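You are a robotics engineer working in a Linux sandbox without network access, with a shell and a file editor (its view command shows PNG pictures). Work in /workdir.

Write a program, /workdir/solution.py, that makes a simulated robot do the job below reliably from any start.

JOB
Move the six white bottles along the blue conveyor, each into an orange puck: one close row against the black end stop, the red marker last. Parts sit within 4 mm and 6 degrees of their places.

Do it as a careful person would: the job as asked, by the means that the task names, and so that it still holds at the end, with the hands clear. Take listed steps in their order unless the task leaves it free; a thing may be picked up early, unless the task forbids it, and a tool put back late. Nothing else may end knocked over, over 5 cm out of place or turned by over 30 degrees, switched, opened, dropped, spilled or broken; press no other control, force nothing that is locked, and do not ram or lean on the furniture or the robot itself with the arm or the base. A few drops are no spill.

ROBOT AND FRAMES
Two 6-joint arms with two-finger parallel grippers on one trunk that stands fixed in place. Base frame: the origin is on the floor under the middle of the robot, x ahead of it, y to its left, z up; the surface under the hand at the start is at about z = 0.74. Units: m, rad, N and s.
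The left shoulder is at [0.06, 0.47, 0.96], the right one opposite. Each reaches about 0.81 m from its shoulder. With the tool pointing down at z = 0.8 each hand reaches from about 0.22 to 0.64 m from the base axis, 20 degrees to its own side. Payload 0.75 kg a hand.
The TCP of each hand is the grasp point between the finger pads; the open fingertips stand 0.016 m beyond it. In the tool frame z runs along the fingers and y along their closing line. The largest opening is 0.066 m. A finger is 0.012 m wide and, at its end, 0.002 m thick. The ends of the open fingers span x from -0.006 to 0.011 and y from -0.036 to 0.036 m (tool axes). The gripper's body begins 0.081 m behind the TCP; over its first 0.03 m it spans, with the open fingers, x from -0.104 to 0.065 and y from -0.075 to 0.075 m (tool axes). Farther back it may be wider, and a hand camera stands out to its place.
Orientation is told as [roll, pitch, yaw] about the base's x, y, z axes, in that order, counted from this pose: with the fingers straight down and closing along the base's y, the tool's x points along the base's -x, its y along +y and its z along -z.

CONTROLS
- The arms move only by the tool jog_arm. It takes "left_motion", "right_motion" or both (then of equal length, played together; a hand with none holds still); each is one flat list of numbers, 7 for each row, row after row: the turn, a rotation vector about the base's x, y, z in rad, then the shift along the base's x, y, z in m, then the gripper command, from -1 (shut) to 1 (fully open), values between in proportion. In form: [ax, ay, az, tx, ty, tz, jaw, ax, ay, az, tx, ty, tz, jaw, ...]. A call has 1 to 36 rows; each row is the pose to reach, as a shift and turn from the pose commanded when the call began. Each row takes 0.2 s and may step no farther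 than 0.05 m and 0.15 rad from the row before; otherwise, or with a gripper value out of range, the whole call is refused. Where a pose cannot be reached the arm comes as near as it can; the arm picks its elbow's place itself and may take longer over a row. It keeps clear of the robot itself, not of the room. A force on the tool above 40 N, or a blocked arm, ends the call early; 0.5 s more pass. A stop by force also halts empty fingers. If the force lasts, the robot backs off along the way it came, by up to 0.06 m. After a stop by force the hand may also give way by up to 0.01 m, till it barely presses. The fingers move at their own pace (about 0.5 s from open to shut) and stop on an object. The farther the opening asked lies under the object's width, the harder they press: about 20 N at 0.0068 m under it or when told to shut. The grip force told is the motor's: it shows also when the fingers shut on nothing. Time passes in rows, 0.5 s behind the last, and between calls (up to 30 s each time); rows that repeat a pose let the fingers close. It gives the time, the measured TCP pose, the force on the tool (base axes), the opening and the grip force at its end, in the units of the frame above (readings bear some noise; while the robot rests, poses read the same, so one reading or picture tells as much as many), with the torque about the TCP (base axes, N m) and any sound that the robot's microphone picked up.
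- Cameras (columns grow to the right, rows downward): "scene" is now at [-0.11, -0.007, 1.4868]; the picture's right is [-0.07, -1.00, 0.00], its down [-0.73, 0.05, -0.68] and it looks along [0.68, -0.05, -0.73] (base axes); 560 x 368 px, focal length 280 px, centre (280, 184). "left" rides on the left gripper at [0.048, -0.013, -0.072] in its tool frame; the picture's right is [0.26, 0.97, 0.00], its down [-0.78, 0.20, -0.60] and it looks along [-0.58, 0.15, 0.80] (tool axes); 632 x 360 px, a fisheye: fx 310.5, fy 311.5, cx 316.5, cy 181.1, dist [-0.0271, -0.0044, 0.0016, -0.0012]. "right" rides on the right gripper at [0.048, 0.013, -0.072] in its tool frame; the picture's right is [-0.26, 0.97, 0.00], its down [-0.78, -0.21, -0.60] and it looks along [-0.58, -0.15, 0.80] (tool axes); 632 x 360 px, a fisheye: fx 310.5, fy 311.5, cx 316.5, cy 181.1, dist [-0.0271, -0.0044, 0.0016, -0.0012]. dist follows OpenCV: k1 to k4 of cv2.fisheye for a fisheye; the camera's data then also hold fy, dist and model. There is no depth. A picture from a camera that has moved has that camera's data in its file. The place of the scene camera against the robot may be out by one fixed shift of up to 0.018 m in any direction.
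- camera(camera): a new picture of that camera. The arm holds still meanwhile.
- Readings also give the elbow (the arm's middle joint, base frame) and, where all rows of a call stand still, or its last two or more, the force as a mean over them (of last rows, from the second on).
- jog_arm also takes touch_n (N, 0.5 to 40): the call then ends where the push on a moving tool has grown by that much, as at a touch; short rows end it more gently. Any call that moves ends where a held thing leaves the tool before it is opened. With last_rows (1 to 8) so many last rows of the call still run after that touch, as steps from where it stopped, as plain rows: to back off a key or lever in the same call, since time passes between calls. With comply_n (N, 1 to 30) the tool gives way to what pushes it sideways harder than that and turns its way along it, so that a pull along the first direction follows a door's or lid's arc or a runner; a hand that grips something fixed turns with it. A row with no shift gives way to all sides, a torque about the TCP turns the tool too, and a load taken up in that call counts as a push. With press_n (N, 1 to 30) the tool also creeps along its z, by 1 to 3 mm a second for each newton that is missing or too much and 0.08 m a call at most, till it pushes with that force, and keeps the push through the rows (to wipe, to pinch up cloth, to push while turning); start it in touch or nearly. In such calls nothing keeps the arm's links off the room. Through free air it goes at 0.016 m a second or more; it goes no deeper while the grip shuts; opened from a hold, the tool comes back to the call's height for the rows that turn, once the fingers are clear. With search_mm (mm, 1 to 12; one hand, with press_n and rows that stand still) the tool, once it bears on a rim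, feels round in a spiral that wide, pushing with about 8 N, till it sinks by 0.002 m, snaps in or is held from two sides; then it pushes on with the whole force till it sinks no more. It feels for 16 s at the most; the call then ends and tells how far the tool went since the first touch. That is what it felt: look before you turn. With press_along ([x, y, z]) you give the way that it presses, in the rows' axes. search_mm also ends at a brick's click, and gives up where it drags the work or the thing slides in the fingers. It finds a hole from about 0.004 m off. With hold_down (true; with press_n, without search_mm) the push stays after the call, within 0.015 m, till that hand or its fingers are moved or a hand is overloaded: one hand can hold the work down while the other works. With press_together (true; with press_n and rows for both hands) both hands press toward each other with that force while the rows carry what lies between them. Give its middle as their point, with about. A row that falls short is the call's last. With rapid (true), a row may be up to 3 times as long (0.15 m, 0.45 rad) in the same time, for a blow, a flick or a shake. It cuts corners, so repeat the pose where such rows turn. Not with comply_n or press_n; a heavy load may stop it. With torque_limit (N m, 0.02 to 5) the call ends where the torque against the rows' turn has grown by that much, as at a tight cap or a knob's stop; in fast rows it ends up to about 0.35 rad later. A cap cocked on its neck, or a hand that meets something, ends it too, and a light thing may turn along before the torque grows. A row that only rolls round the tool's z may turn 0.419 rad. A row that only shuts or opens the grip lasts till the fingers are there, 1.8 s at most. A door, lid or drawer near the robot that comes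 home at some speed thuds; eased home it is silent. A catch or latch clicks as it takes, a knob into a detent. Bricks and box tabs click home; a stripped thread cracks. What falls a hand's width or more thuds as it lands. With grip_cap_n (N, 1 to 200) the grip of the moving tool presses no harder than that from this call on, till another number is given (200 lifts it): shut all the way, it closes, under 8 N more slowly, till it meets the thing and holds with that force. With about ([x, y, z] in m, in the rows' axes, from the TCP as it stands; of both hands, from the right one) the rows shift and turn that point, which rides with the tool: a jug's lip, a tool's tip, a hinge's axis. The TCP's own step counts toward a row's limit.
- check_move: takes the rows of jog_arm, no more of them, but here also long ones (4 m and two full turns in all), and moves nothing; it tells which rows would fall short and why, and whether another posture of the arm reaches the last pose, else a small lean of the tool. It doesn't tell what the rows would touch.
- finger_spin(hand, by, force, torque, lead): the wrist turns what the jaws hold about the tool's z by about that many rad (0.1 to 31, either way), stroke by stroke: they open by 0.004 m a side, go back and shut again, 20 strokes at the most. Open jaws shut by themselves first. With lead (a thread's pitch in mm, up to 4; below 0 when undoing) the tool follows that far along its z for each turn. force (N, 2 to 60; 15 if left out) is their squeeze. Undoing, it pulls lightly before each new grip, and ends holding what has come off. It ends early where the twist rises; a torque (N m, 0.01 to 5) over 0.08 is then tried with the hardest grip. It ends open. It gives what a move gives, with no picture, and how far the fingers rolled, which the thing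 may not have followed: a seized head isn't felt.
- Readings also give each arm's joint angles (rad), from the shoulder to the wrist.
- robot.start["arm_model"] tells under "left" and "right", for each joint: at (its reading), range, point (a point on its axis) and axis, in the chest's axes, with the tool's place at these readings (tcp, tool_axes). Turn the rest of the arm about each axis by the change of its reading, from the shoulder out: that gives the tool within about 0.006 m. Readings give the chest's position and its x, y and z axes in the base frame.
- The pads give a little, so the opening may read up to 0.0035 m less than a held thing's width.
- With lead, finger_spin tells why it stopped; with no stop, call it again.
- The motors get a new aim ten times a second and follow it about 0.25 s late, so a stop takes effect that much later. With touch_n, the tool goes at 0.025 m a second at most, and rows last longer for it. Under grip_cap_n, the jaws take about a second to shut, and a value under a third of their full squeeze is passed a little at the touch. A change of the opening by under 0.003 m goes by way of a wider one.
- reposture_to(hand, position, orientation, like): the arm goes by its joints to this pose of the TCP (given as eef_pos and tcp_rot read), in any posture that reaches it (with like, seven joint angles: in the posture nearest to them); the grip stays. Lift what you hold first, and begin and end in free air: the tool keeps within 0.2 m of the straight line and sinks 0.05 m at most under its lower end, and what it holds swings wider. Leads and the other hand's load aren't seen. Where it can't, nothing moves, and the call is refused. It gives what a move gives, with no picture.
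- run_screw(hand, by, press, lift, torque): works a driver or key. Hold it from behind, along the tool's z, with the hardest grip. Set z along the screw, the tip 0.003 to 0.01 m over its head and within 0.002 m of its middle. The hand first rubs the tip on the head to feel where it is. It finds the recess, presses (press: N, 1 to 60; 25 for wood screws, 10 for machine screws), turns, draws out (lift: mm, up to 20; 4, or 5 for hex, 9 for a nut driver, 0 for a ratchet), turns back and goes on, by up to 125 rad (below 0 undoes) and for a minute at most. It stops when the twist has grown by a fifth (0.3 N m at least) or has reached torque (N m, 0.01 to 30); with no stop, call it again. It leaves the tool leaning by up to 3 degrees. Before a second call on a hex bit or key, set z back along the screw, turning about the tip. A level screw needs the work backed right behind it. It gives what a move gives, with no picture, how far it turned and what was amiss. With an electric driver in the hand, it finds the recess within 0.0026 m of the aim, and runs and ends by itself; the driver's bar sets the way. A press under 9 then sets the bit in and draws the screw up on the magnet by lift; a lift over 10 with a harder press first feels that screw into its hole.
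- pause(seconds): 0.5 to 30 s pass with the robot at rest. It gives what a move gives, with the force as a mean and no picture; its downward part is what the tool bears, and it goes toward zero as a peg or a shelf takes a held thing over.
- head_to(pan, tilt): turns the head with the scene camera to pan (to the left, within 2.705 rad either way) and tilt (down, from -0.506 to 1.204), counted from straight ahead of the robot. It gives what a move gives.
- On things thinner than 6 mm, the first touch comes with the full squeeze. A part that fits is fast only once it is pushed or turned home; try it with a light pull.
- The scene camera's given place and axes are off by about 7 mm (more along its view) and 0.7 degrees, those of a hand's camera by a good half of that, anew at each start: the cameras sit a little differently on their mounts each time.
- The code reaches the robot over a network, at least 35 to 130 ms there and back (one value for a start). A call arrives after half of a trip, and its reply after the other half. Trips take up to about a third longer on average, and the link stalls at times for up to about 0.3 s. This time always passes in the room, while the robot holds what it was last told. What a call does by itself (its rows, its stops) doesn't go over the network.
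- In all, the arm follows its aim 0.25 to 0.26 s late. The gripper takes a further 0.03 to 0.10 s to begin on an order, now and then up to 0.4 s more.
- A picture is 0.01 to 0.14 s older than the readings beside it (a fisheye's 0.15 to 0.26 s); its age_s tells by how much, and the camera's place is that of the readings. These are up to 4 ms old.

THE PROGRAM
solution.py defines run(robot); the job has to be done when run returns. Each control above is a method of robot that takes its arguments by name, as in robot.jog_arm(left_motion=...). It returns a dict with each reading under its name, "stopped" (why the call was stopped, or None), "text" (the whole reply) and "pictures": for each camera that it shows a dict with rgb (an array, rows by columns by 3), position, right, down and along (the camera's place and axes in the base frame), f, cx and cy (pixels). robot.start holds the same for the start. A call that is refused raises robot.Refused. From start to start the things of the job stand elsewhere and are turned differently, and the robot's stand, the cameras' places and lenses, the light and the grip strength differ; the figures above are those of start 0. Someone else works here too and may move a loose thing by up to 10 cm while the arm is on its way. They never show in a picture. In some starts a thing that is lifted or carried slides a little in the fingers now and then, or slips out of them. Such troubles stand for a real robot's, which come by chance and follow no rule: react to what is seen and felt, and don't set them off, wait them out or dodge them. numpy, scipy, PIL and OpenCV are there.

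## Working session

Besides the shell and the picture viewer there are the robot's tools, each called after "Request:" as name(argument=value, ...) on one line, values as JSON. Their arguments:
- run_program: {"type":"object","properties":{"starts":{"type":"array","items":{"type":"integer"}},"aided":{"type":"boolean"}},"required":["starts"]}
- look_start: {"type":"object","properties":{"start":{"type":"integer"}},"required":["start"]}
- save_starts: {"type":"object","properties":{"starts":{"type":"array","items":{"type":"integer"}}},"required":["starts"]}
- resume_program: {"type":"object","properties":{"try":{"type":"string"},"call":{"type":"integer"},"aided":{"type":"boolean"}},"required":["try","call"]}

Start 0 reads:
time_s: 0.0
left_eef_pos: [0.3339, 0.7066, 1.0069]
left_tcp_rot: [-0.017, 0.023, 0.003]
left_wrist_force: [0.8, -0.1, -0.2]
left_torque: [0.02, -0.02, 0.04]
left_opening: 0.0659
left_grasp_force: 0.1
left_joint angles: [-0.712, 0.04, 0.0, 1.7, -0.002, 1.429, -0.709]
left_elbow: [0.1145, 0.5184, 1.2565]
right_eef_pos: [0.3158, -0.1592, 1.0463]
right_tcp_rot: [-0.014, 0.012, 0.002]
right_wrist_force: [0.3, 0.5, 0.9]
right_torque: [-0.06, -0.01, 0.0]
right_opening: 0.0658
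right_grasp_force: 0.0
right_joint angles: [0.881, 0.161, 0.0, 1.414, 0.002, 1.588, 0.88]
right_elbow: [0.1293, -0.3847, 1.2476]
chest position: [0.0001, 0.0001, 0.9601]
chest axes: [[1.0, -0.0004, 0.0], [0.0004, 1.0, 0.0], [0.0, 0.0, 1.0]]
head pan, tilt: [-0.072, 0.824]
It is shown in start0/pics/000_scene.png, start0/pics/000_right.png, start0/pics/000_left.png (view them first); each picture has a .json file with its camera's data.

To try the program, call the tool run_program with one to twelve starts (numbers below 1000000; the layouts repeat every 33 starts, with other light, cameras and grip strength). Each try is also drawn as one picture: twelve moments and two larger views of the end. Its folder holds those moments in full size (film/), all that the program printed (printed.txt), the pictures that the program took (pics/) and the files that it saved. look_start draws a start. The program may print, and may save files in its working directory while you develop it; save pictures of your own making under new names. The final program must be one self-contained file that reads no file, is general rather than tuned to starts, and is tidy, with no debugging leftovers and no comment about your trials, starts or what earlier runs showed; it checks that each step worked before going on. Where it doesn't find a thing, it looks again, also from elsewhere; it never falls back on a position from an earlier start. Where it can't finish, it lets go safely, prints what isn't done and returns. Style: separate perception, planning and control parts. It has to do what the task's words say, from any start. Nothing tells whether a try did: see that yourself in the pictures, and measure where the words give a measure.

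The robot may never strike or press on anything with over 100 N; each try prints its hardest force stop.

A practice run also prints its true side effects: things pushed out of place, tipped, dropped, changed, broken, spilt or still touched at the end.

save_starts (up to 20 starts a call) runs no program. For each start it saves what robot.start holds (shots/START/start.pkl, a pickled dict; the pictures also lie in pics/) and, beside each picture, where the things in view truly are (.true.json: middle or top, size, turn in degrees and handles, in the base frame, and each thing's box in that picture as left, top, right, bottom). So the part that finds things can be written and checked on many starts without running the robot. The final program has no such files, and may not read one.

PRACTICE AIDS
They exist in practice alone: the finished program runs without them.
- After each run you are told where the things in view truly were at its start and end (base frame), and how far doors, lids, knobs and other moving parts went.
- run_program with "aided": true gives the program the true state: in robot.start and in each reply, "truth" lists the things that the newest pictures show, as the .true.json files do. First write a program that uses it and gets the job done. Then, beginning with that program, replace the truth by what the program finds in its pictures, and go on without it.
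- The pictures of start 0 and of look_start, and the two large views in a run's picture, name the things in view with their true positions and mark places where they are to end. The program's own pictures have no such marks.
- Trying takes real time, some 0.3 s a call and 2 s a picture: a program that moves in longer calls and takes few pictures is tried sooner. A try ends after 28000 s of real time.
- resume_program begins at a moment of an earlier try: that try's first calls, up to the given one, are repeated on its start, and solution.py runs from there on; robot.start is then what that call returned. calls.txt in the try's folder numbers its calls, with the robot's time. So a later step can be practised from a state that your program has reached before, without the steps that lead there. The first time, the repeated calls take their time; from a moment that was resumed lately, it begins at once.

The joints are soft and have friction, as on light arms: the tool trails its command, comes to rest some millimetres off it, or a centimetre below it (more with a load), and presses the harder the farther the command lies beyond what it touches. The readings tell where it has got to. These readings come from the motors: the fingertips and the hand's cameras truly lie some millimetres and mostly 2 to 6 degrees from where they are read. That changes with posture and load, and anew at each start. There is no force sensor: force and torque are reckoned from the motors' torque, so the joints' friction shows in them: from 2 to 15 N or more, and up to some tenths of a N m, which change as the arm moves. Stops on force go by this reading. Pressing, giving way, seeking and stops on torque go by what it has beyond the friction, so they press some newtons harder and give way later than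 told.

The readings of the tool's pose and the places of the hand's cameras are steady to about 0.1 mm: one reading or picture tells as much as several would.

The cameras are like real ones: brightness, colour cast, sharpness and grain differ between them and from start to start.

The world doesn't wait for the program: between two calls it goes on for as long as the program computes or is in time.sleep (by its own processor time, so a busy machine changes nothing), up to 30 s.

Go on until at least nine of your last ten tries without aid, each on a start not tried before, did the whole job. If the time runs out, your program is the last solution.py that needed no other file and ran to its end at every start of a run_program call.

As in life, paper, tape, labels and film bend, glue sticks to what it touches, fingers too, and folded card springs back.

```bash
cd /workdir; ls -laR . | head -50; cat start0/pics/*.json; nproc; free -g; python3 -c "import cv2, scipy, numpy; print(cv2.__version__, scipy.__version__, numpy.__version__)"
```

```text
.:
total 16
drwxr-xr-x  4 agent agent 4096 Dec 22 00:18 .
drwxr-xr-x 22 root  root  4096 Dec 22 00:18 ..
drwxr-xr-x  2 agent agent 4096 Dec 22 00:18 pics
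drwxr-xr-x  3 agent agent 4096 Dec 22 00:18 start0

./pics:
total 8
drwxr-xr-x 2 agent agent 4096 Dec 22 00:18 .
drwxr-xr-x 4 agent agent 4096 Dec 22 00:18 ..

./start0:
total 12
drwxr-xr-x 3 agent agent 4096 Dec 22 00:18 .
drwxr-xr-x 4 agent agent 4096 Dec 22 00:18 ..
drwxr-xr-x 2 agent agent 4096 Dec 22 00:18 pics

./start0/pics:
total 788
drwxr-xr-x 2 agent agent   4096 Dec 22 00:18 .
drwxr-xr-x 3 agent agent   4096 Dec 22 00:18 ..
-rw-r--r-- 1 agent agent    274 Jan  1  1970 000_left.json
-rw-r--r-- 1 agent agent 249612 Jan  1  1970 000_left.png
-rw-r--r-- 1 agent agent    275 Jan  1  1970 000_right.json
-rw-r--r-- 1 agent agent 272208 Jan  1  1970 000_right.png
-rw-r--r-- 1 agent agent    197 Jan  1  1970 000_scene.json
-rw-r--r-- 1 agent agent 258431 Jan  1  1970 000_scene.png
{"position": [0.2878, 0.6951, 1.0809], "right": [-0.2608, 0.9654, -0.01], "down": [0.7887, 0.219, 0.5745], "along": [0.5568, 0.1419, -0.8185], "f": 310.5, "cx": 316.5, "cy": 181.1, "fy": 311.5, "dist": [-0.0271, -0.0044, 0.0016, -0.0012], "model": "fisheye", "age_s": 0.184}{"position": [0.268, -0.1451, 1.1192], "right": [0.2523, 0.9675, -0.0173], "down": [0.7849, -0.1941, 0.5884], "along": [0.5659, -0.162, -0.8084], "f": 310.5, "cx": 316.5, "cy": 181.1, "fy": 311.5, "dist": [-0.0271, -0.0044, 0.0016, -0.0012], "model": "fisheye", "age_s": 0.2}{"position": [-0.11, -0.007, 1.4868], "right": [-0.0722, -0.9974, 0.0], "down": [-0.7316, 0.0529, -0.6797], "along": [0.6779, -0.049, -0.7335], "f": 279.7, "cx": 280.0, "cy": 184.0, "age_s": 0.048}2
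               total        used        free      shared  buff/cache   available
Mem:               3           0           3           0           0           3
Swap:              0           0           0
4.12.0 1.16.1 2.3.5
```

View /workdir/start0/pics/000_scene.png

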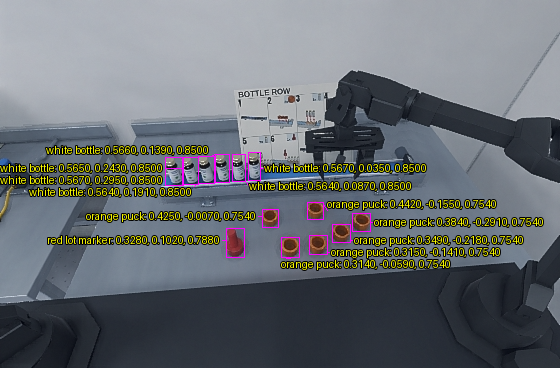

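View /workdir/start0/pics/000_right.png

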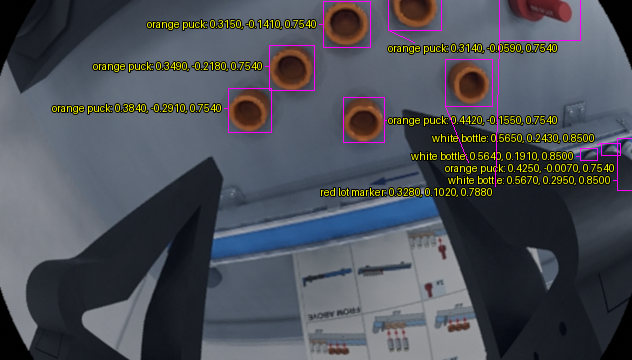

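View /workdir/start0/pics/000_left.png

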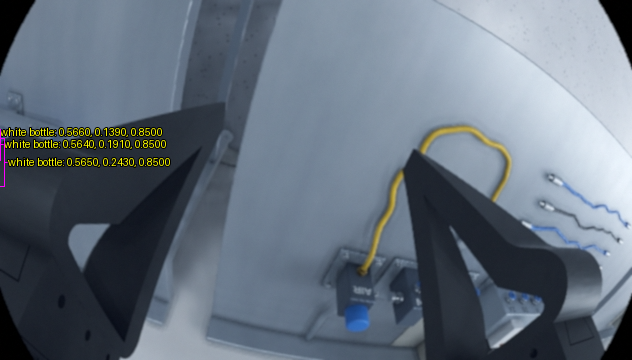

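Request:
save_starts(starts=[0,1,2,3,4,5,6,7,8,9,10,11])

```text
shots/0: start.pkl, pics/000_scene.true.json, pics/000_right.true.json, pics/000_left.true.json
shots/1: start.pkl, pics/000_scene.true.json, pics/000_right.true.json, pics/000_left.true.json
shots/2: start.pkl, pics/000_scene.true.json, pics/000_right.true.json, pics/000_left.true.json
shots/3: start.pkl, pics/000_scene.true.json, pics/000_right.true.json, pics/000_left.true.json
shots/4: start.pkl, pics/000_scene.true.json, pics/000_right.true.json, pics/000_left.true.json
shots/5: start.pkl, pics/000_scene.true.json, pics/000_right.true.json, pics/000_left.true.json
shots/6: start.pkl, pics/000_scene.true.json, pics/000_right.true.json, pics/000_left.true.json
shots/7: start.pkl, pics/000_scene.true.json, pics/000_right.true.json, pics/000_left.true.json
shots/8: start.pkl, pics/000_scene.true.json, pics/000_right.true.json, pics/000_left.true.json
shots/9: start.pkl, pics/000_scene.true.json, pics/000_right.true.json, pics/000_left.true.json
shots/10: start.pkl, pics/000_scene.true.json, pics/000_right.true.json, pics/000_left.true.json
shots/11: start.pkl, pics/000_scene.true.json, pics/000_right.true.json, pics/000_left.true.json
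```

Request:
look_start(start=1)

```text
time_s: 0.0
left_eef_pos: [0.3203, 0.2697, 1.1152]
left_tcp_rot: [0.013, 0.016, -0.002]
left_wrist_force: [0.0, 0.7, 0.1]
left_torque: [0.04, 0.01, 0.01]
left_opening: 0.0664
left_grasp_force: 0.1
left_joint angles: [0.654, -0.075, 0.0, 1.475, 0.0, 1.763, 0.653]
left_elbow: [0.0902, 0.4491, 1.2657]
right_eef_pos: [0.3469, -0.0563, 0.9883]
right_tcp_rot: [-0.021, 0.014, 0.007]
right_wrist_force: [0.4, 0.2, 0.5]
right_torque: [-0.03, 0.0, 0.01]
right_opening: 0.0661
right_grasp_force: 0.2
right_joint angles: [0.965, 0.555, 0.0, 1.0, 0.002, 1.611, 0.956]
right_elbow: [0.1793, -0.2982, 1.1844]
chest position: [0.0, -0.0002, 0.9599]
chest axes: [[1.0, -0.0004, 0.0], [0.0004, 1.0, 0.0], [0.0, 0.0, 1.0]]
head pan, tilt: [0.141, 0.845]
pictures: runs/002_start1/pics/000_scene.png, runs/002_start1/pics/000_right.png, runs/002_start1/pics/000_left.png
```

```bash
cd /workdir; cat shots/0/pics/000_scene.true.json; echo; ls shots/0/pics; python3 -c "
import pickle
d=pickle.load(open('shots/0/start.pkl','rb'))
for k,v in d.items():
    if k=='pictures':
        for c,p in v.items(): print(c,{a:(b if a!='rgb' else b.shape) for a,b in p.items()})
    else: print(k,':',v)
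"
```

```text
{"time_s": 0.0, "things": [{"name": "orange puck", "centre": [0.384, -0.291, 0.754], "size": [0.05, 0.05, 0.028], "yaw": 86.0, "tilt": 0, "foot_top_z": [0.74, 0.768], "box": [352, 213, 370, 231]}, {"name": "white bottle", "centre": [0.567, 0.035, 0.85], "size": [0.035, 0.035, 0.096], "yaw": -62.0, "tilt": 0, "foot_top_z": [0.802, 0.898], "box": [248, 152, 260, 180]}, {"name": "orange puck", "centre": [0.442, -0.155, 0.754], "size": [0.05, 0.05, 0.028], "yaw": 56.0, "tilt": 0, "foot_top_z": [0.74, 0.768], "box": [307, 202, 323, 219]}, {"name": "white bottle", "centre": [0.564, 0.087, 0.85], "size": [0.035, 0.035, 0.096], "yaw": -53.0, "tilt": 0, "foot_top_z": [0.802, 0.898], "box": [232, 154, 245, 181]}, {"name": "orange puck", "centre": [0.349, -0.218, 0.754], "size": [0.05, 0.05, 0.028], "yaw": -86.0, "tilt": 0, "foot_top_z": [0.74, 0.768], "box": [332, 224, 350, 242]}, {"name": "white bottle", "centre": [0.566, 0.139, 0.85], "size": [0.035, 0.035, 0.096], "yaw": -60.0, "tilt": 0, "foot_top_z": [0.802, 0.898], "box": [215, 154, 229, 182]}, {"name": "orange puck", "centre": [0.315, -0.141, 0.754], "size": [0.05, 0.05, 0.028], "yaw": 158.0, "tilt": 0, "foot_top_z": [0.74, 0.768], "box": [309, 235, 327, 254]}, {"name": "white bottle", "centre": [0.564, 0.191, 0.85], "size": [0.035, 0.035, 0.096], "yaw": -112.0, "tilt": 0, "foot_top_z": [0.802, 0.898], "box": [198, 156, 214, 183]}, {"name": "orange puck", "centre": [0.314, -0.059, 0.754], "size": [0.05, 0.05, 0.028], "yaw": -169.0, "tilt": 0, "foot_top_z": [0.74, 0.768], "box": [281, 237, 299, 257]}, {"name": "white bottle", "centre": [0.565, 0.243, 0.85], "size": [0.035, 0.035, 0.096], "yaw": -90.0, "tilt": 0, "foot_top_z": [0.802, 0.898], "box": [182, 157, 198, 184]}, {"name": "orange puck", "centre": [0.425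, -0.007, 0.754], "size": [0.05, 0.05, 0.028], "yaw": -33.0, "tilt": 0, "foot_top_z": [0.74, 0.768], "box": [262, 209, 278, 227]}, {"name": "white bottle", "centre": [0.567, 0.295, 0.85], "size": [0.035, 0.035, 0.096], "yaw": -61.0, "tilt": 0, "foot_top_z": [0.802, 0.898], "box": [165, 157, 183, 185]}, {"name": "red lot marker", "centre": [0.328, 0.102, 0.788], "size": [0.05, 0.05, 0.096], "yaw": 108.0, "tilt": 0, "foot_top_z": [0.74, 0.836], "box": [226, 228, 244, 257]}]}
000_left.json
000_left.png
000_left.true.json
000_right.json
000_right.png
000_right.true.json
000_scene.json
000_scene.png
000_scene.true.json
stopped : None
text : time_s: 0.0
left_eef_pos: [0.3339, 0.7066, 1.0069]
left_tcp_rot: [-0.017, 0.023, 0.003]
left_wrist_force: [0.8, -0.1, -0.2]
left_torque: [0.02, -0.02, 0.04]
left_opening: 0.0659
left_grasp_force: 0.1
left_joint angles: [-0.712, 0.04, 0.0, 1.7, -0.002, 1.429, -0.709]
left_elbow: [0.1145, 0.5184, 1.2565]
right_eef_pos: [0.3158, -0.1592, 1.0463]
right_tcp_rot: [-0.014, 0.012, 0.002]
right_wrist_force: [0.3, 0.5, 0.9]
right_torque: [-0.06, -0.01, 0.0]
right_opening: 0.0658
right_grasp_force: 0.0
right_joint angles: [0.881, 0.161, 0.0, 1.414, 0.002, 1.588, 0.88]
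right_elbow: [0.1293, -0.3847, 1.2476]
chest position: [0.0001, 0.0001, 0.9601]
chest axes: [[1.0, -0.0004, 0.0], [0.0004, 1.0, 0.0], [0.0, 0.0, 1.0]]
head pan, tilt: [-0.072, 0.824]
time_s : 0.0
left_eef_pos : [0.3339, 0.7066, 1.0069]
left_tcp_rot : [-0.017, 0.023, 0.003]
left_wrist_force : [0.8, -0.1, -0.2]
left_torque : [0.02, -0.02, 0.04]
left_opening : 0.0659
left_grasp_force : 0.1
left_joint angles : [-0.712, 0.04, 0.0, 1.7, -0.002, 1.429, -0.709]
left_elbow : [0.1145, 0.5184, 1.2565]
right_eef_pos : [0.3158, -0.1592, 1.0463]
right_tcp_rot : [-0.014, 0.012, 0.002]
right_wrist_force : [0.3, 0.5, 0.9]
right_torque : [-0.06, -0.01, 0.0]
right_opening : 0.0658
right_grasp_force : 0.0
right_joint angles : [0.881, 0.161, 0.0, 1.414, 0.002, 1.588, 0.88]
right_elbow : [0.1293, -0.3847, 1.2476]
chest position : [0.0001, 0.0001, 0.9601]
chest axes : [[1.0, -0.0004, 0.0], [0.0004, 1.0, 0.0], [0.0, 0.0, 1.0]]
head pan, tilt : [-0.072, 0.824]
scene {'position': array([-0.11  , -0.007 ,  1.4868]), 'right': array([-0.0722, -0.9974,  0.    ]), 'down': array([-0.7316,  0.0529, -0.6797]), 'along': array([ 0.6779, -0.049 , -0.7335]), 'f': 279.7, 'cx': 280.0, 'cy': 184.0, 'age_s': 0.048, 'rgb': (368, 560, 3)}
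right {'position': array([ 0.268 , -0.1451,  1.1192]), 'right': array([ 0.2523,  0.9675, -0.0173]), 'down': array([ 0.7849, -0.1941,  0.5884]), 'along': array([ 0.5659, -0.162 , -0.8084]), 'f': 310.5, 'cx': 316.5, 'cy': 181.1, 'fy': 311.5, 'dist': array([-0.0271, -0.0044,  0.0016, -0.0012]), 'model': 'fisheye', 'age_s': 0.2, 'rgb': (360, 632, 3)}
left {'position': array([0.2878, 0.6951, 1.0809]), 'right': array([-0.2608,  0.9654, -0.01  ]), 'down': array([0.7887, 0.219 , 0.5745]), 'along': array([ 0.5568,  0.1419, -0.8185]), 'f': 310.5, 'cx': 316.5, 'cy': 181.1, 'fy': 311.5, 'dist': array([-0.0271, -0.0044,  0.0016, -0.0012]), 'model': 'fisheye', 'age_s': 0.184, 'rgb': (360, 632, 3)}
arm_model : {'left': {'at': [-0.71244, 0.04084, 0.0, 1.69943, -0.00244, 1.42995, -0.7093], 'range': [[-3.05433, 3.05433], [-1.81514, 1.22173], [0.0, 0.0], [0.03491, 3.10669], [-3.05433, 3.05433], [-1.8326, 2.19911], [-3.05433, 3.05433]], 'point': [[0.06, 0.47, -0.0481], [0.06, 0.47, 0.0], [0.06, 0.47, 0.0], [0.1143, 0.5169, 0.2973], [0.2635, 0.6458, 0.2636], [0.3381, 0.7102, 0.2467], [0.3356, 0.7084, 0.142]], 'axis': [[0.0, 0.0, -1.0], [-0.6537, 0.7568, 0.0], [0.0, 0.0, 0.0], [-0.6537, 0.7568, 0.0], [-0.7459, -0.6443, 0.1686], [-0.6534, 0.757, 0.0024], [0.0232, 0.0169, 0.9996]], 'slides': [False, False, False, False, False, False, False], 'tcp': [0.3335, 0.7068, 0.0471], 'tool_axes': [[-0.9997, -0.0034, 0.0225], [-0.0038, 0.9999, -0.0168], [-0.0224, -0.0169, -0.9996]]}, 'right': {'at': [0.88191, 0.15987, 0.0, 1.41337, 0.00122, 1.58808, 0.87877], 'range': [[-3.05433, 3.05433], [-1.81514, 1.22173], [0.0, 0.0], [0.03491, 3.10669], [-3.05433, 3.05433], [-1.8326, 2.19911], [-3.05433, 3.05433]], 'point': [[0.06, -0.47, -0.048], [0.06, -0.47, 0.0], [0.06, -0.47, 0.0], [0.1277, -0.3877, 0.2867], [0.2549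, -0.2333, 0.2862], [0.3184, -0.1561, 0.286], [0.317, -0.1577, 0.1812]], 'axis': [[0.0, 0.0, 1.0], [-0.772, 0.6356, 0.0], [0.0, 0.0, 0.0], [-0.772, 0.6356, 0.0], [0.6356, 0.772, -0.0024], [-0.772, 0.6356, 0.0013], [-0.0136, -0.0144, -0.9998]], 'slides': [False, False, False, False, False, False, False], 'tcp': [0.3158, -0.159, 0.0863], 'tool_axes': [[-0.9999, -0.0023, 0.0128], [-0.0025, 0.9999, -0.0144], [-0.0128, -0.0144, -0.9998]]}}
```

View /workdir/runs/002_start1/pics/000_scene.png

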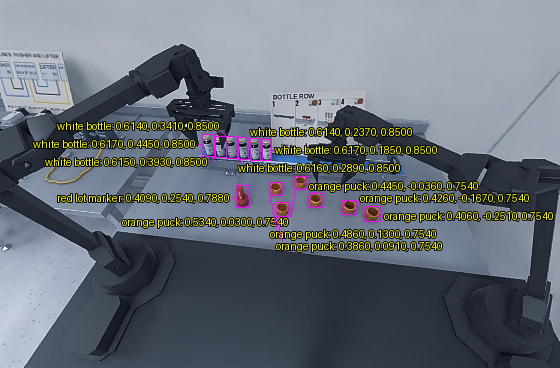

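```bash
cd /workdir; mkdir -p v; python3 -c "
from PIL import Image
ims=[Image.open(f'shots/{i}/pics/000_scene.png') for i in range(12)]
W=Image.new('RGB',(560*3,368*4))
for i,m in enumerate(ims): W.paste(m,(560*(i%3),368*(i//3)))
W.save('v/a.png')
ims[0].crop((140,70,440,280)).resize((1500,1050),Image.LANCZOS).save('v/b.png')
"
python3 -c "
import json
for s in range(12):
    t=json.load(open(f'/workdir/shots/{s}/pics/000_scene.true.json'))['things']
    print(s)
    for n in ['white bottle','orange puck','red lot marker']:
        print('  ',n,[tuple(x['centre'][:2]) for x in t if x['name']==n])
    print('  ',[x for x in t if x['name'] not in ['white bottle','orange puck','red lot marker']])
"
```

```text
0
   white bottle [(0.567, 0.035), (0.564, 0.087), (0.566, 0.139), (0.564, 0.191), (0.565, 0.243), (0.567, 0.295)]
   orange puck [(0.384, -0.291), (0.442, -0.155), (0.349, -0.218), (0.315, -0.141), (0.314, -0.059), (0.425, -0.007)]
   red lot marker [(0.328, 0.102)]
   []
1
   white bottle [(0.617, 0.185), (0.614, 0.237), (0.616, 0.289), (0.614, 0.341), (0.615, 0.393), (0.617, 0.445)]
   orange puck [(0.406, -0.251), (0.426, -0.167), (0.445, -0.036), (0.534, 0.03), (0.486, 0.13), (0.386, 0.091)]
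   red lot marker [(0.409, 0.254)]
   []
2
   white bottle [(0.567, 0.135), (0.564, 0.187), (0.566, 0.239), (0.564, 0.291), (0.565, 0.343), (0.567, 0.395)]
   orange puck [(0.362, -0.166), (0.46, -0.232), (0.488, -0.094), (0.39, -0.081), (0.31, 0.022), (0.451, 0.08)]
   red lot marker [(0.463, 0.175)]
   []
3
   white bottle [(0.617, 0.185), (0.614, 0.237), (0.616, 0.289), (0.614, 0.341), (0.615, 0.393), (0.617, 0.445)]
   orange puck [(0.456, -0.248), (0.542, -0.11), (0.481, -0.007), (0.36, 0.04), (0.489, 0.112), (0.393, 0.213)]
   red lot marker [(0.495, 0.305)]
   []
4
   white bottle [(0.562, 0.016), (0.564, 0.087), (0.566, 0.139), (0.564, 0.191), (0.565, 0.243), (0.567, 0.295)]
   orange puck [(0.367, -0.386), (0.462, -0.28), (0.442, -0.154), (0.328, -0.141), (0.339, -0.008), (0.495, -0.06)]
   red lot marker [(0.431, 0.067)]
   []
5
   white bottle [(0.567, 0.135), (0.564, 0.187), (0.566, 0.239), (0.564, 0.291), (0.565, 0.343), (0.567, 0.395)]
   orange puck [(0.328, -0.246), (0.493, -0.184), (0.341, 0.046), (0.415, -0.079), (0.497, 0.041), (0.419, 0.178)]
   red lot marker [(0.451, 0.257)]
   [{'name': 'leaflet', 'centre': [0.744, -0.065, 0.873], 'size': [0.42, 0.193, 0.265], 'yaw': -94.0, 'tilt': 0, 'foot_top_z': [0.74, 1.005], 'box': [290, 73, 409, 154]}]
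6
   white bottle [(0.617, 0.235), (0.614, 0.287), (0.616, 0.339), (0.614, 0.391), (0.615, 0.443), (0.617, 0.495)]
   orange puck [(0.478, -0.173), (0.543, -0.069), (0.454, 0.075), (0.541, 0.034), (0.453, 0.171), (0.526, 0.281)]
   red lot marker [(0.308, 0.184)]
   []
7
   white bottle [(0.567, 0.135), (0.564, 0.187), (0.566, 0.239), (0.564, 0.291), (0.565, 0.343), (0.567, 0.395)]
   orange puck [(0.386, -0.332), (0.458, -0.214), (0.289, -0.042), (0.49, -0.045), (0.442, 0.037), (0.425, 0.159)]
   red lot marker [(0.44, 0.282)]
   []
8
   white bottle [(0.617, 0.185), (0.614, 0.237), (0.616, 0.289), (0.614, 0.341), (0.615, 0.393), (0.622, 0.465)]
   orange puck [(0.474, -0.22), (0.334, -0.026), (0.425, -0.082), (0.484, 0.049), (0.402, 0.145), (0.428, 0.317)]
   red lot marker [(0.522, 0.192)]
   []
9
   white bottle [(0.557, 0.124), (0.564, 0.187), (0.566, 0.239), (0.564, 0.291), (0.565, 0.343), (0.567, 0.395)]
   orange puck [(0.395, -0.342), (0.368, -0.163), (0.486, -0.094), (0.347, -0.064), (0.461, 0.07), (0.355, 0.144)]
   red lot marker [(0.451, 0.249)]
   []
10
   white bottle [(0.559, 0.111), (0.564, 0.187), (0.566, 0.239), (0.564, 0.291), (0.565, 0.343), (0.567, 0.395)]
   orange puck [(0.427, -0.297), (0.385, -0.176), (0.458, -0.093), (0.504, 0.039), (0.4, 0.044), (0.474, 0.189)]
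   red lot marker [(0.404, 0.296)]
   []
11
   white bottle [(0.567, 0.108), (0.564, 0.187), (0.566, 0.239), (0.564, 0.291), (0.565, 0.343), (0.567, 0.395)]
   orange puck [(0.431, -0.306), (0.331, -0.164), (0.434, -0.116), (0.319, -0.046), (0.368, 0.044), (0.281, 0.073)]
   red lot marker [(0.461, 0.214)]
   []
```

View /workdir/v/a.png

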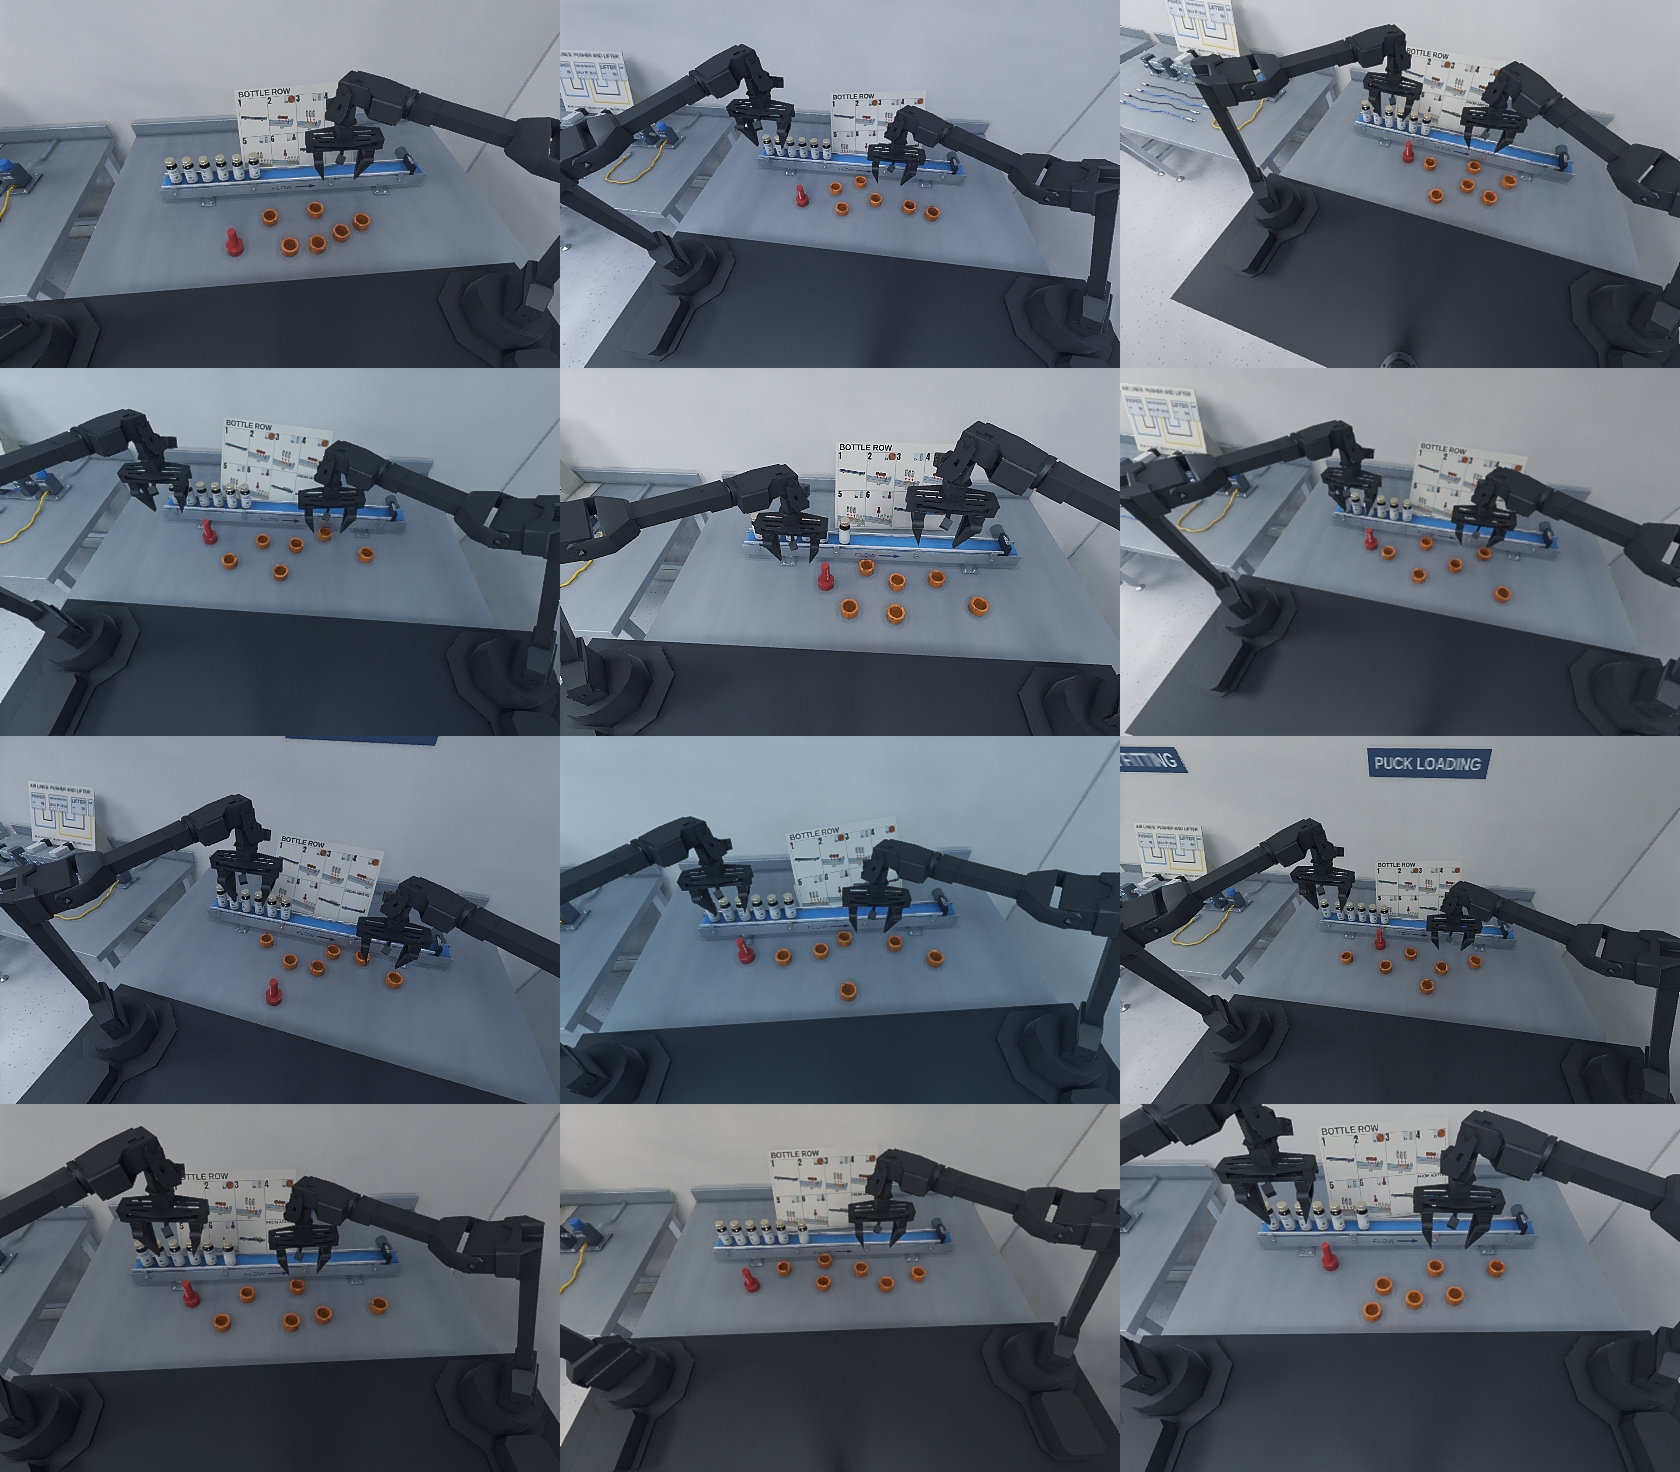

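View /workdir/v/b.png

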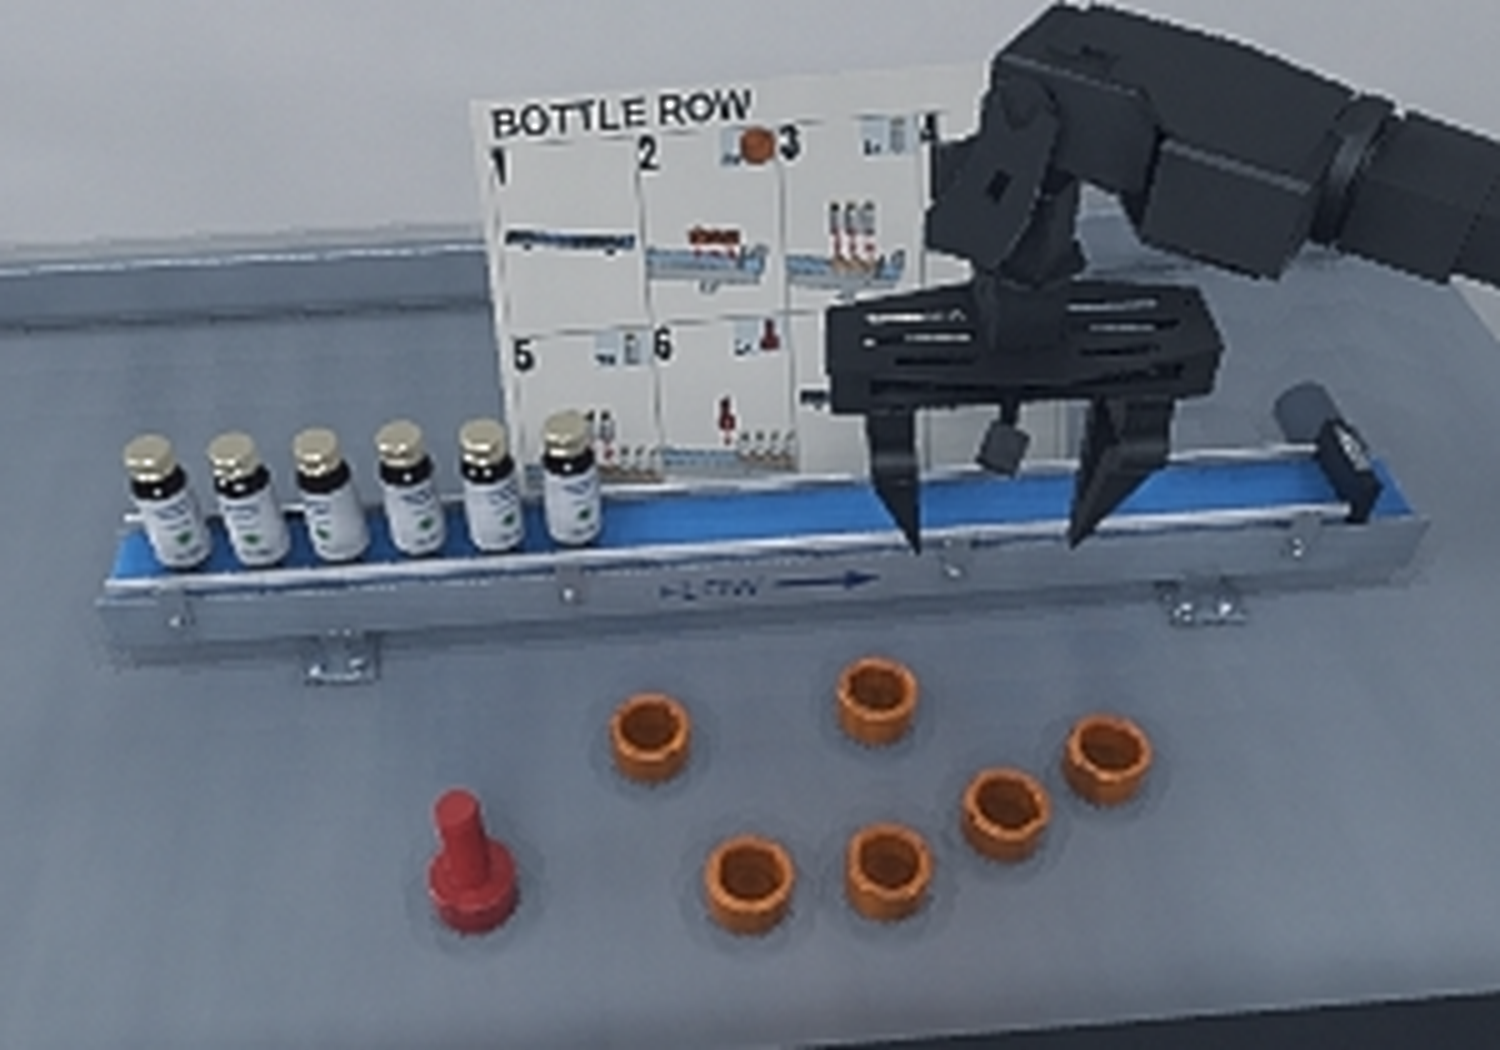

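```bash
cd /workdir; python3 -c "
from PIL import Image
ims=[Image.open(f'shots/{i}/pics/000_{c}.png') for i in range(1,7) for c in ['left','right']]
W=Image.new('RGB',(632*3,360*4))
for i,m in enumerate(ims): W.paste(m,(632*(i%3),360*(i//3)))
W.save('v/a.png')
"
cat > solution.py <<'E'
import numpy as np, pickle
from scipy.spatial.transform import Rotation as Rot
def run(robot):
    s=robot.start
    print(s.get('truth'))
    def go(hand,pos,rot):
        r=robot.reposture_to(hand=hand,position=list(pos),orientation=list(rot))
        print(r['text'])
        return r
    go('left',[0.3,0.55,1.1],[0,0,0])
    go('right',[0.3,-0.55,1.1],[0,0,0])
    r=robot.camera(camera='scene'); print(r['text']); print(r.get('truth'))
    r=robot.head_to(pan=-0.15,tilt=0.7); print(r['text'], r['pictures'].keys())
    go('right',[0.52,-0.15,1.0],[0,-0.5,0])
    r=robot.camera(camera='right')
    go('right',[0.58,-0.15,0.98],[0,-0.7,0])
    r=robot.camera(camera='right')
    go('right',[0.565,-0.37,0.93],[0,0,0])
    r=robot.camera(camera='right')
    r=robot.jog_arm(right_motion=[0,0,0,0,0,-0.03,1]); print(r['text'], r['pictures'].keys())
    print({k:v for k,v in r.items() if k not in ('text','pictures')})
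    r=robot.camera(camera='right')
    print(robot.check_move(right_motion=[0,0,0,0,0.4,0,1,0,0,0,0,0.6,0,1,0,0,0,0,0.7,0,1,0,0,0,0,0.8,0,1]))
E
```

```text
(no output)
```

View /workdir/v/a.png

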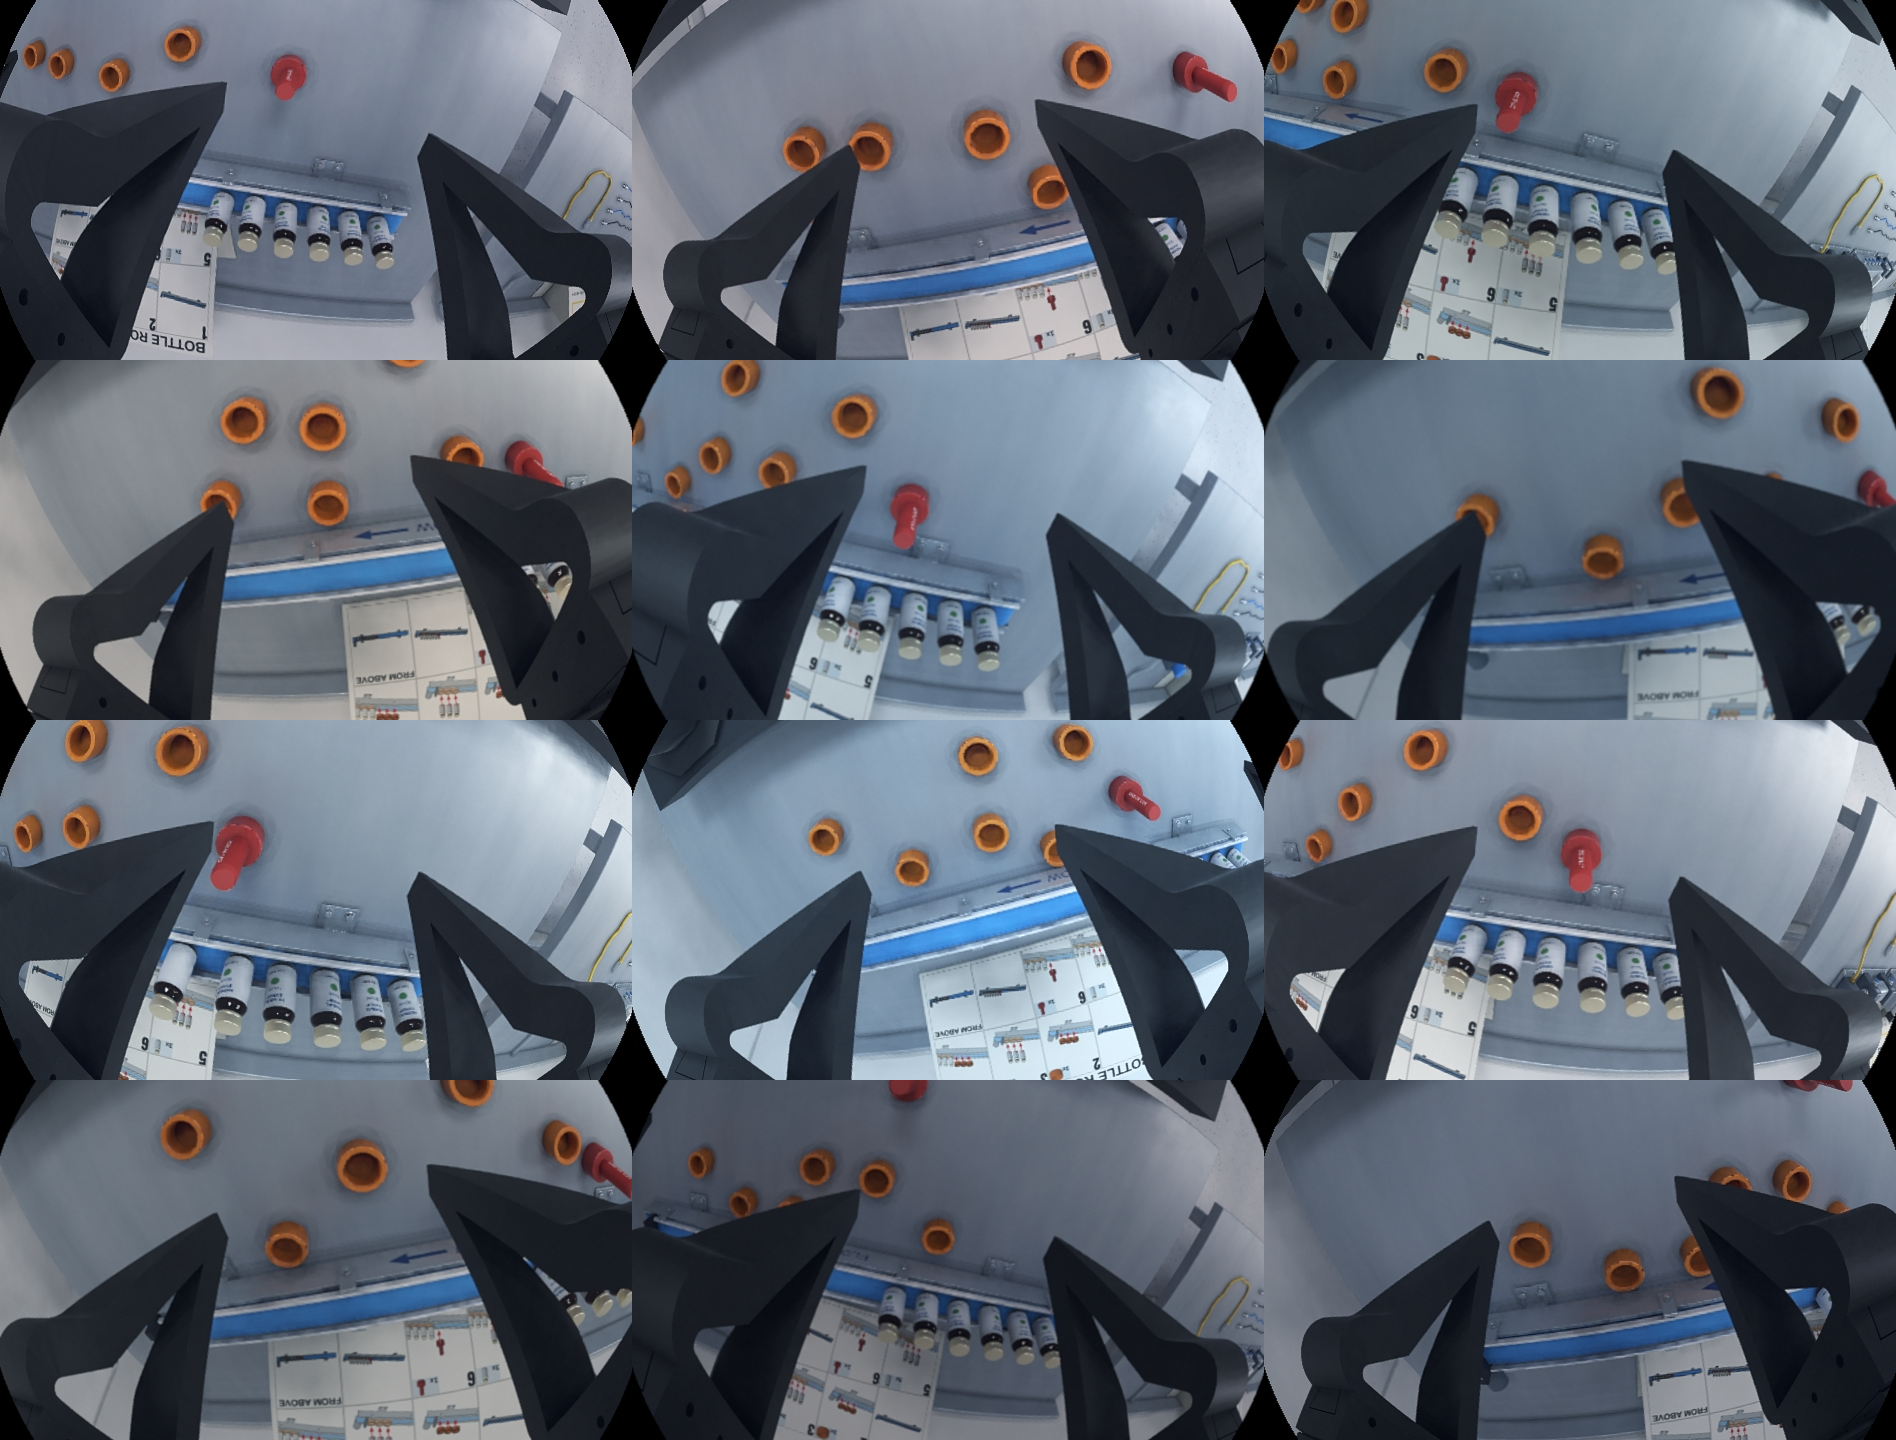

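Request:
run_program(starts=[0], aided=true)

```text
start 0: the program ran to its end; ended at 10 s after 13 calls; force stops 0; side effects: none; picture: runs/003_start0/film.png
truly, at the start (base frame, m): orange puck middle [0.384, -0.291, 0.754], turned 86.0 degrees; white bottle middle [0.567, 0.035, 0.85], turned -62.0 degrees; orange puck middle [0.442, -0.155, 0.754], turned 56.0 degrees; white bottle middle [0.564, 0.087, 0.85], turned -53.0 degrees; orange puck middle [0.349, -0.218, 0.754], turned -86.0 degrees; white bottle middle [0.566, 0.139, 0.85], turned -60.0 degrees; orange puck middle [0.315, -0.141, 0.754], turned 158.0 degrees; white bottle middle [0.564, 0.191, 0.85], turned -112.0 degrees; orange puck middle [0.314, -0.059, 0.754], turned -169.0 degrees; white bottle middle [0.565, 0.243, 0.85], turned -90.0 degrees; orange puck middle [0.425, -0.007, 0.754], turned -33.0 degrees; white bottle middle [0.567, 0.295, 0.85], turned -61.0 degrees; red lot marker middle [0.328, 0.102, 0.788], turned 108.0 degrees
truly, at the end (base frame, m): orange puck middle [0.384, -0.291, 0.754], turned 86.0 degrees; white bottle middle [0.567, 0.035, 0.85], turned -62.0 degrees; orange puck middle [0.442, -0.155, 0.754], turned 56.0 degrees; white bottle middle [0.564, 0.087, 0.85], turned -53.0 degrees; orange puck middle [0.349, -0.218, 0.754], turned -86.0 degrees; white bottle middle [0.566, 0.139, 0.85], turned -60.0 degrees; orange puck middle [0.315, -0.141, 0.754], turned 158.0 degrees; white bottle middle [0.564, 0.191, 0.85], turned -112.0 degrees; orange puck middle [0.314, -0.059, 0.754], turned -169.0 degrees; white bottle middle [0.565, 0.243, 0.85], turned -90.0 degrees; orange puck middle [0.425, -0.007, 0.754], turned -33.0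 degrees; white bottle middle [0.567, 0.295, 0.85], turned -61.0 degrees; red lot marker middle [0.328, 0.102, 0.788], turned 108.0 degrees; leaflet middle [0.742, -0.125, 0.873], turned -87.0 degrees
3], 'size': [0.42, 0.193, 0.265], 'yaw': -87.0, 'tilt': 0, 'foot_top_z': [0.74, 1.005]}]}
{'stopped': None, 'text': 'right hand would fall short: row 1, 2, 3, 4 (row 1: joint 2 at its end (1 is at the shoulder); short by 0.196 m and 0.0 rad; no clear posture reaches the last pose from here)', 'right hand would fall short': 'row 1, 2, 3, 4 (row 1: joint 2 at its end (1 is at the shoulder); short by 0.196 m and 0.0 rad; no clear posture reaches the last pose from here)', 'truth': [{'name': 'orange puck', 'centre': [0.384, -0.291, 0.754], 'size': [0.05, 0.05, 0.028], 'yaw': 86.0, 'tilt': 0, 'foot_top_z': [0.74, 0.768]}, {'name': 'white bottle', 'centre': [0.567, 0.035, 0.85], 'size': [0.035, 0.035, 0.096], 'yaw': -62.0, 'tilt': 0, 'foot_top_z': [0.802, 0.898]}, {'name': 'orange puck', 'centre': [0.442, -0.155, 0.754], 'size': [0.05, 0.05, 0.028], 'yaw': 56.0, 'tilt': 0, 'foot_top_z': [0.74, 0.768]}, {'name': 'white bottle', 'centre': [0.564, 0.087, 0.85], 'size': [0.035, 0.035, 0.096], 'yaw': -53.0, 'tilt': 0, 'foot_top_z': [0.802, 0.898]}, {'name': 'orange puck', 'centre': [0.349, -0.218, 0.754], 'size': [0.05, 0.05, 0.028], 'yaw': -86.0, 'tilt': 0, 'foot_top_z': [0.74, 0.768]}, {'name': 'white bottle', 'centre': [0.566, 0.139, 0.85], 'size': [0.035, 0.035, 0.096], 'yaw': -60.0, 'tilt': 0, 'foot_top_z': [0.802, 0.898]}, {'name': 'orange puck', 'centre': [0.315, -0.141, 0.754], 'size': [0.05, 0.05, 0.028], 'yaw': 158.0, 'tilt': 0, 'foot_top_z': [0.74, 0.768]}, {'name': 'white bottle', 'centre': [0.564, 0.191, 0.85], 'size': [0.035, 0.035, 0.096], 'yaw': -112.0, 'tilt': 0, 'foot_top_z':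 [0.802, 0.898]}, {'name': 'orange puck', 'centre': [0.314, -0.059, 0.754], 'size': [0.05, 0.05, 0.028], 'yaw': -169.0, 'tilt': 0, 'foot_top_z': [0.74, 0.768]}, {'name': 'white bottle', 'centre': [0.565, 0.243, 0.85], 'size': [0.035, 0.035, 0.096], 'yaw': -90.0, 'tilt': 0, 'foot_top_z': [0.802, 0.898]}, {'name': 'orange puck', 'centre': [0.425, -0.007, 0.754], 'size': [0.05, 0.05, 0.028], 'yaw': -33.0, 'tilt': 0, 'foot_top_z': [0.74, 0.768]}, {'name': 'white bottle', 'centre': [0.567, 0.295, 0.85], 'size': [0.035, 0.035, 0.096], 'yaw': -61.0, 'tilt': 0, 'foot_top_z': [0.802, 0.898]}, {'name': 'red lot marker', 'centre': [0.328, 0.102, 0.788], 'size': [0.05, 0.05, 0.096], 'yaw': 108.0, 'tilt': 0, 'foot_top_z': [0.74, 0.836]}, {'name': 'leaflet', 'centre': [0.742, -0.125, 0.873], 'size': [0.42, 0.193, 0.265], 'yaw': -87.0, 'tilt': 0, 'foot_top_z': [0.74, 1.005]}], 'pictures': {}}
```

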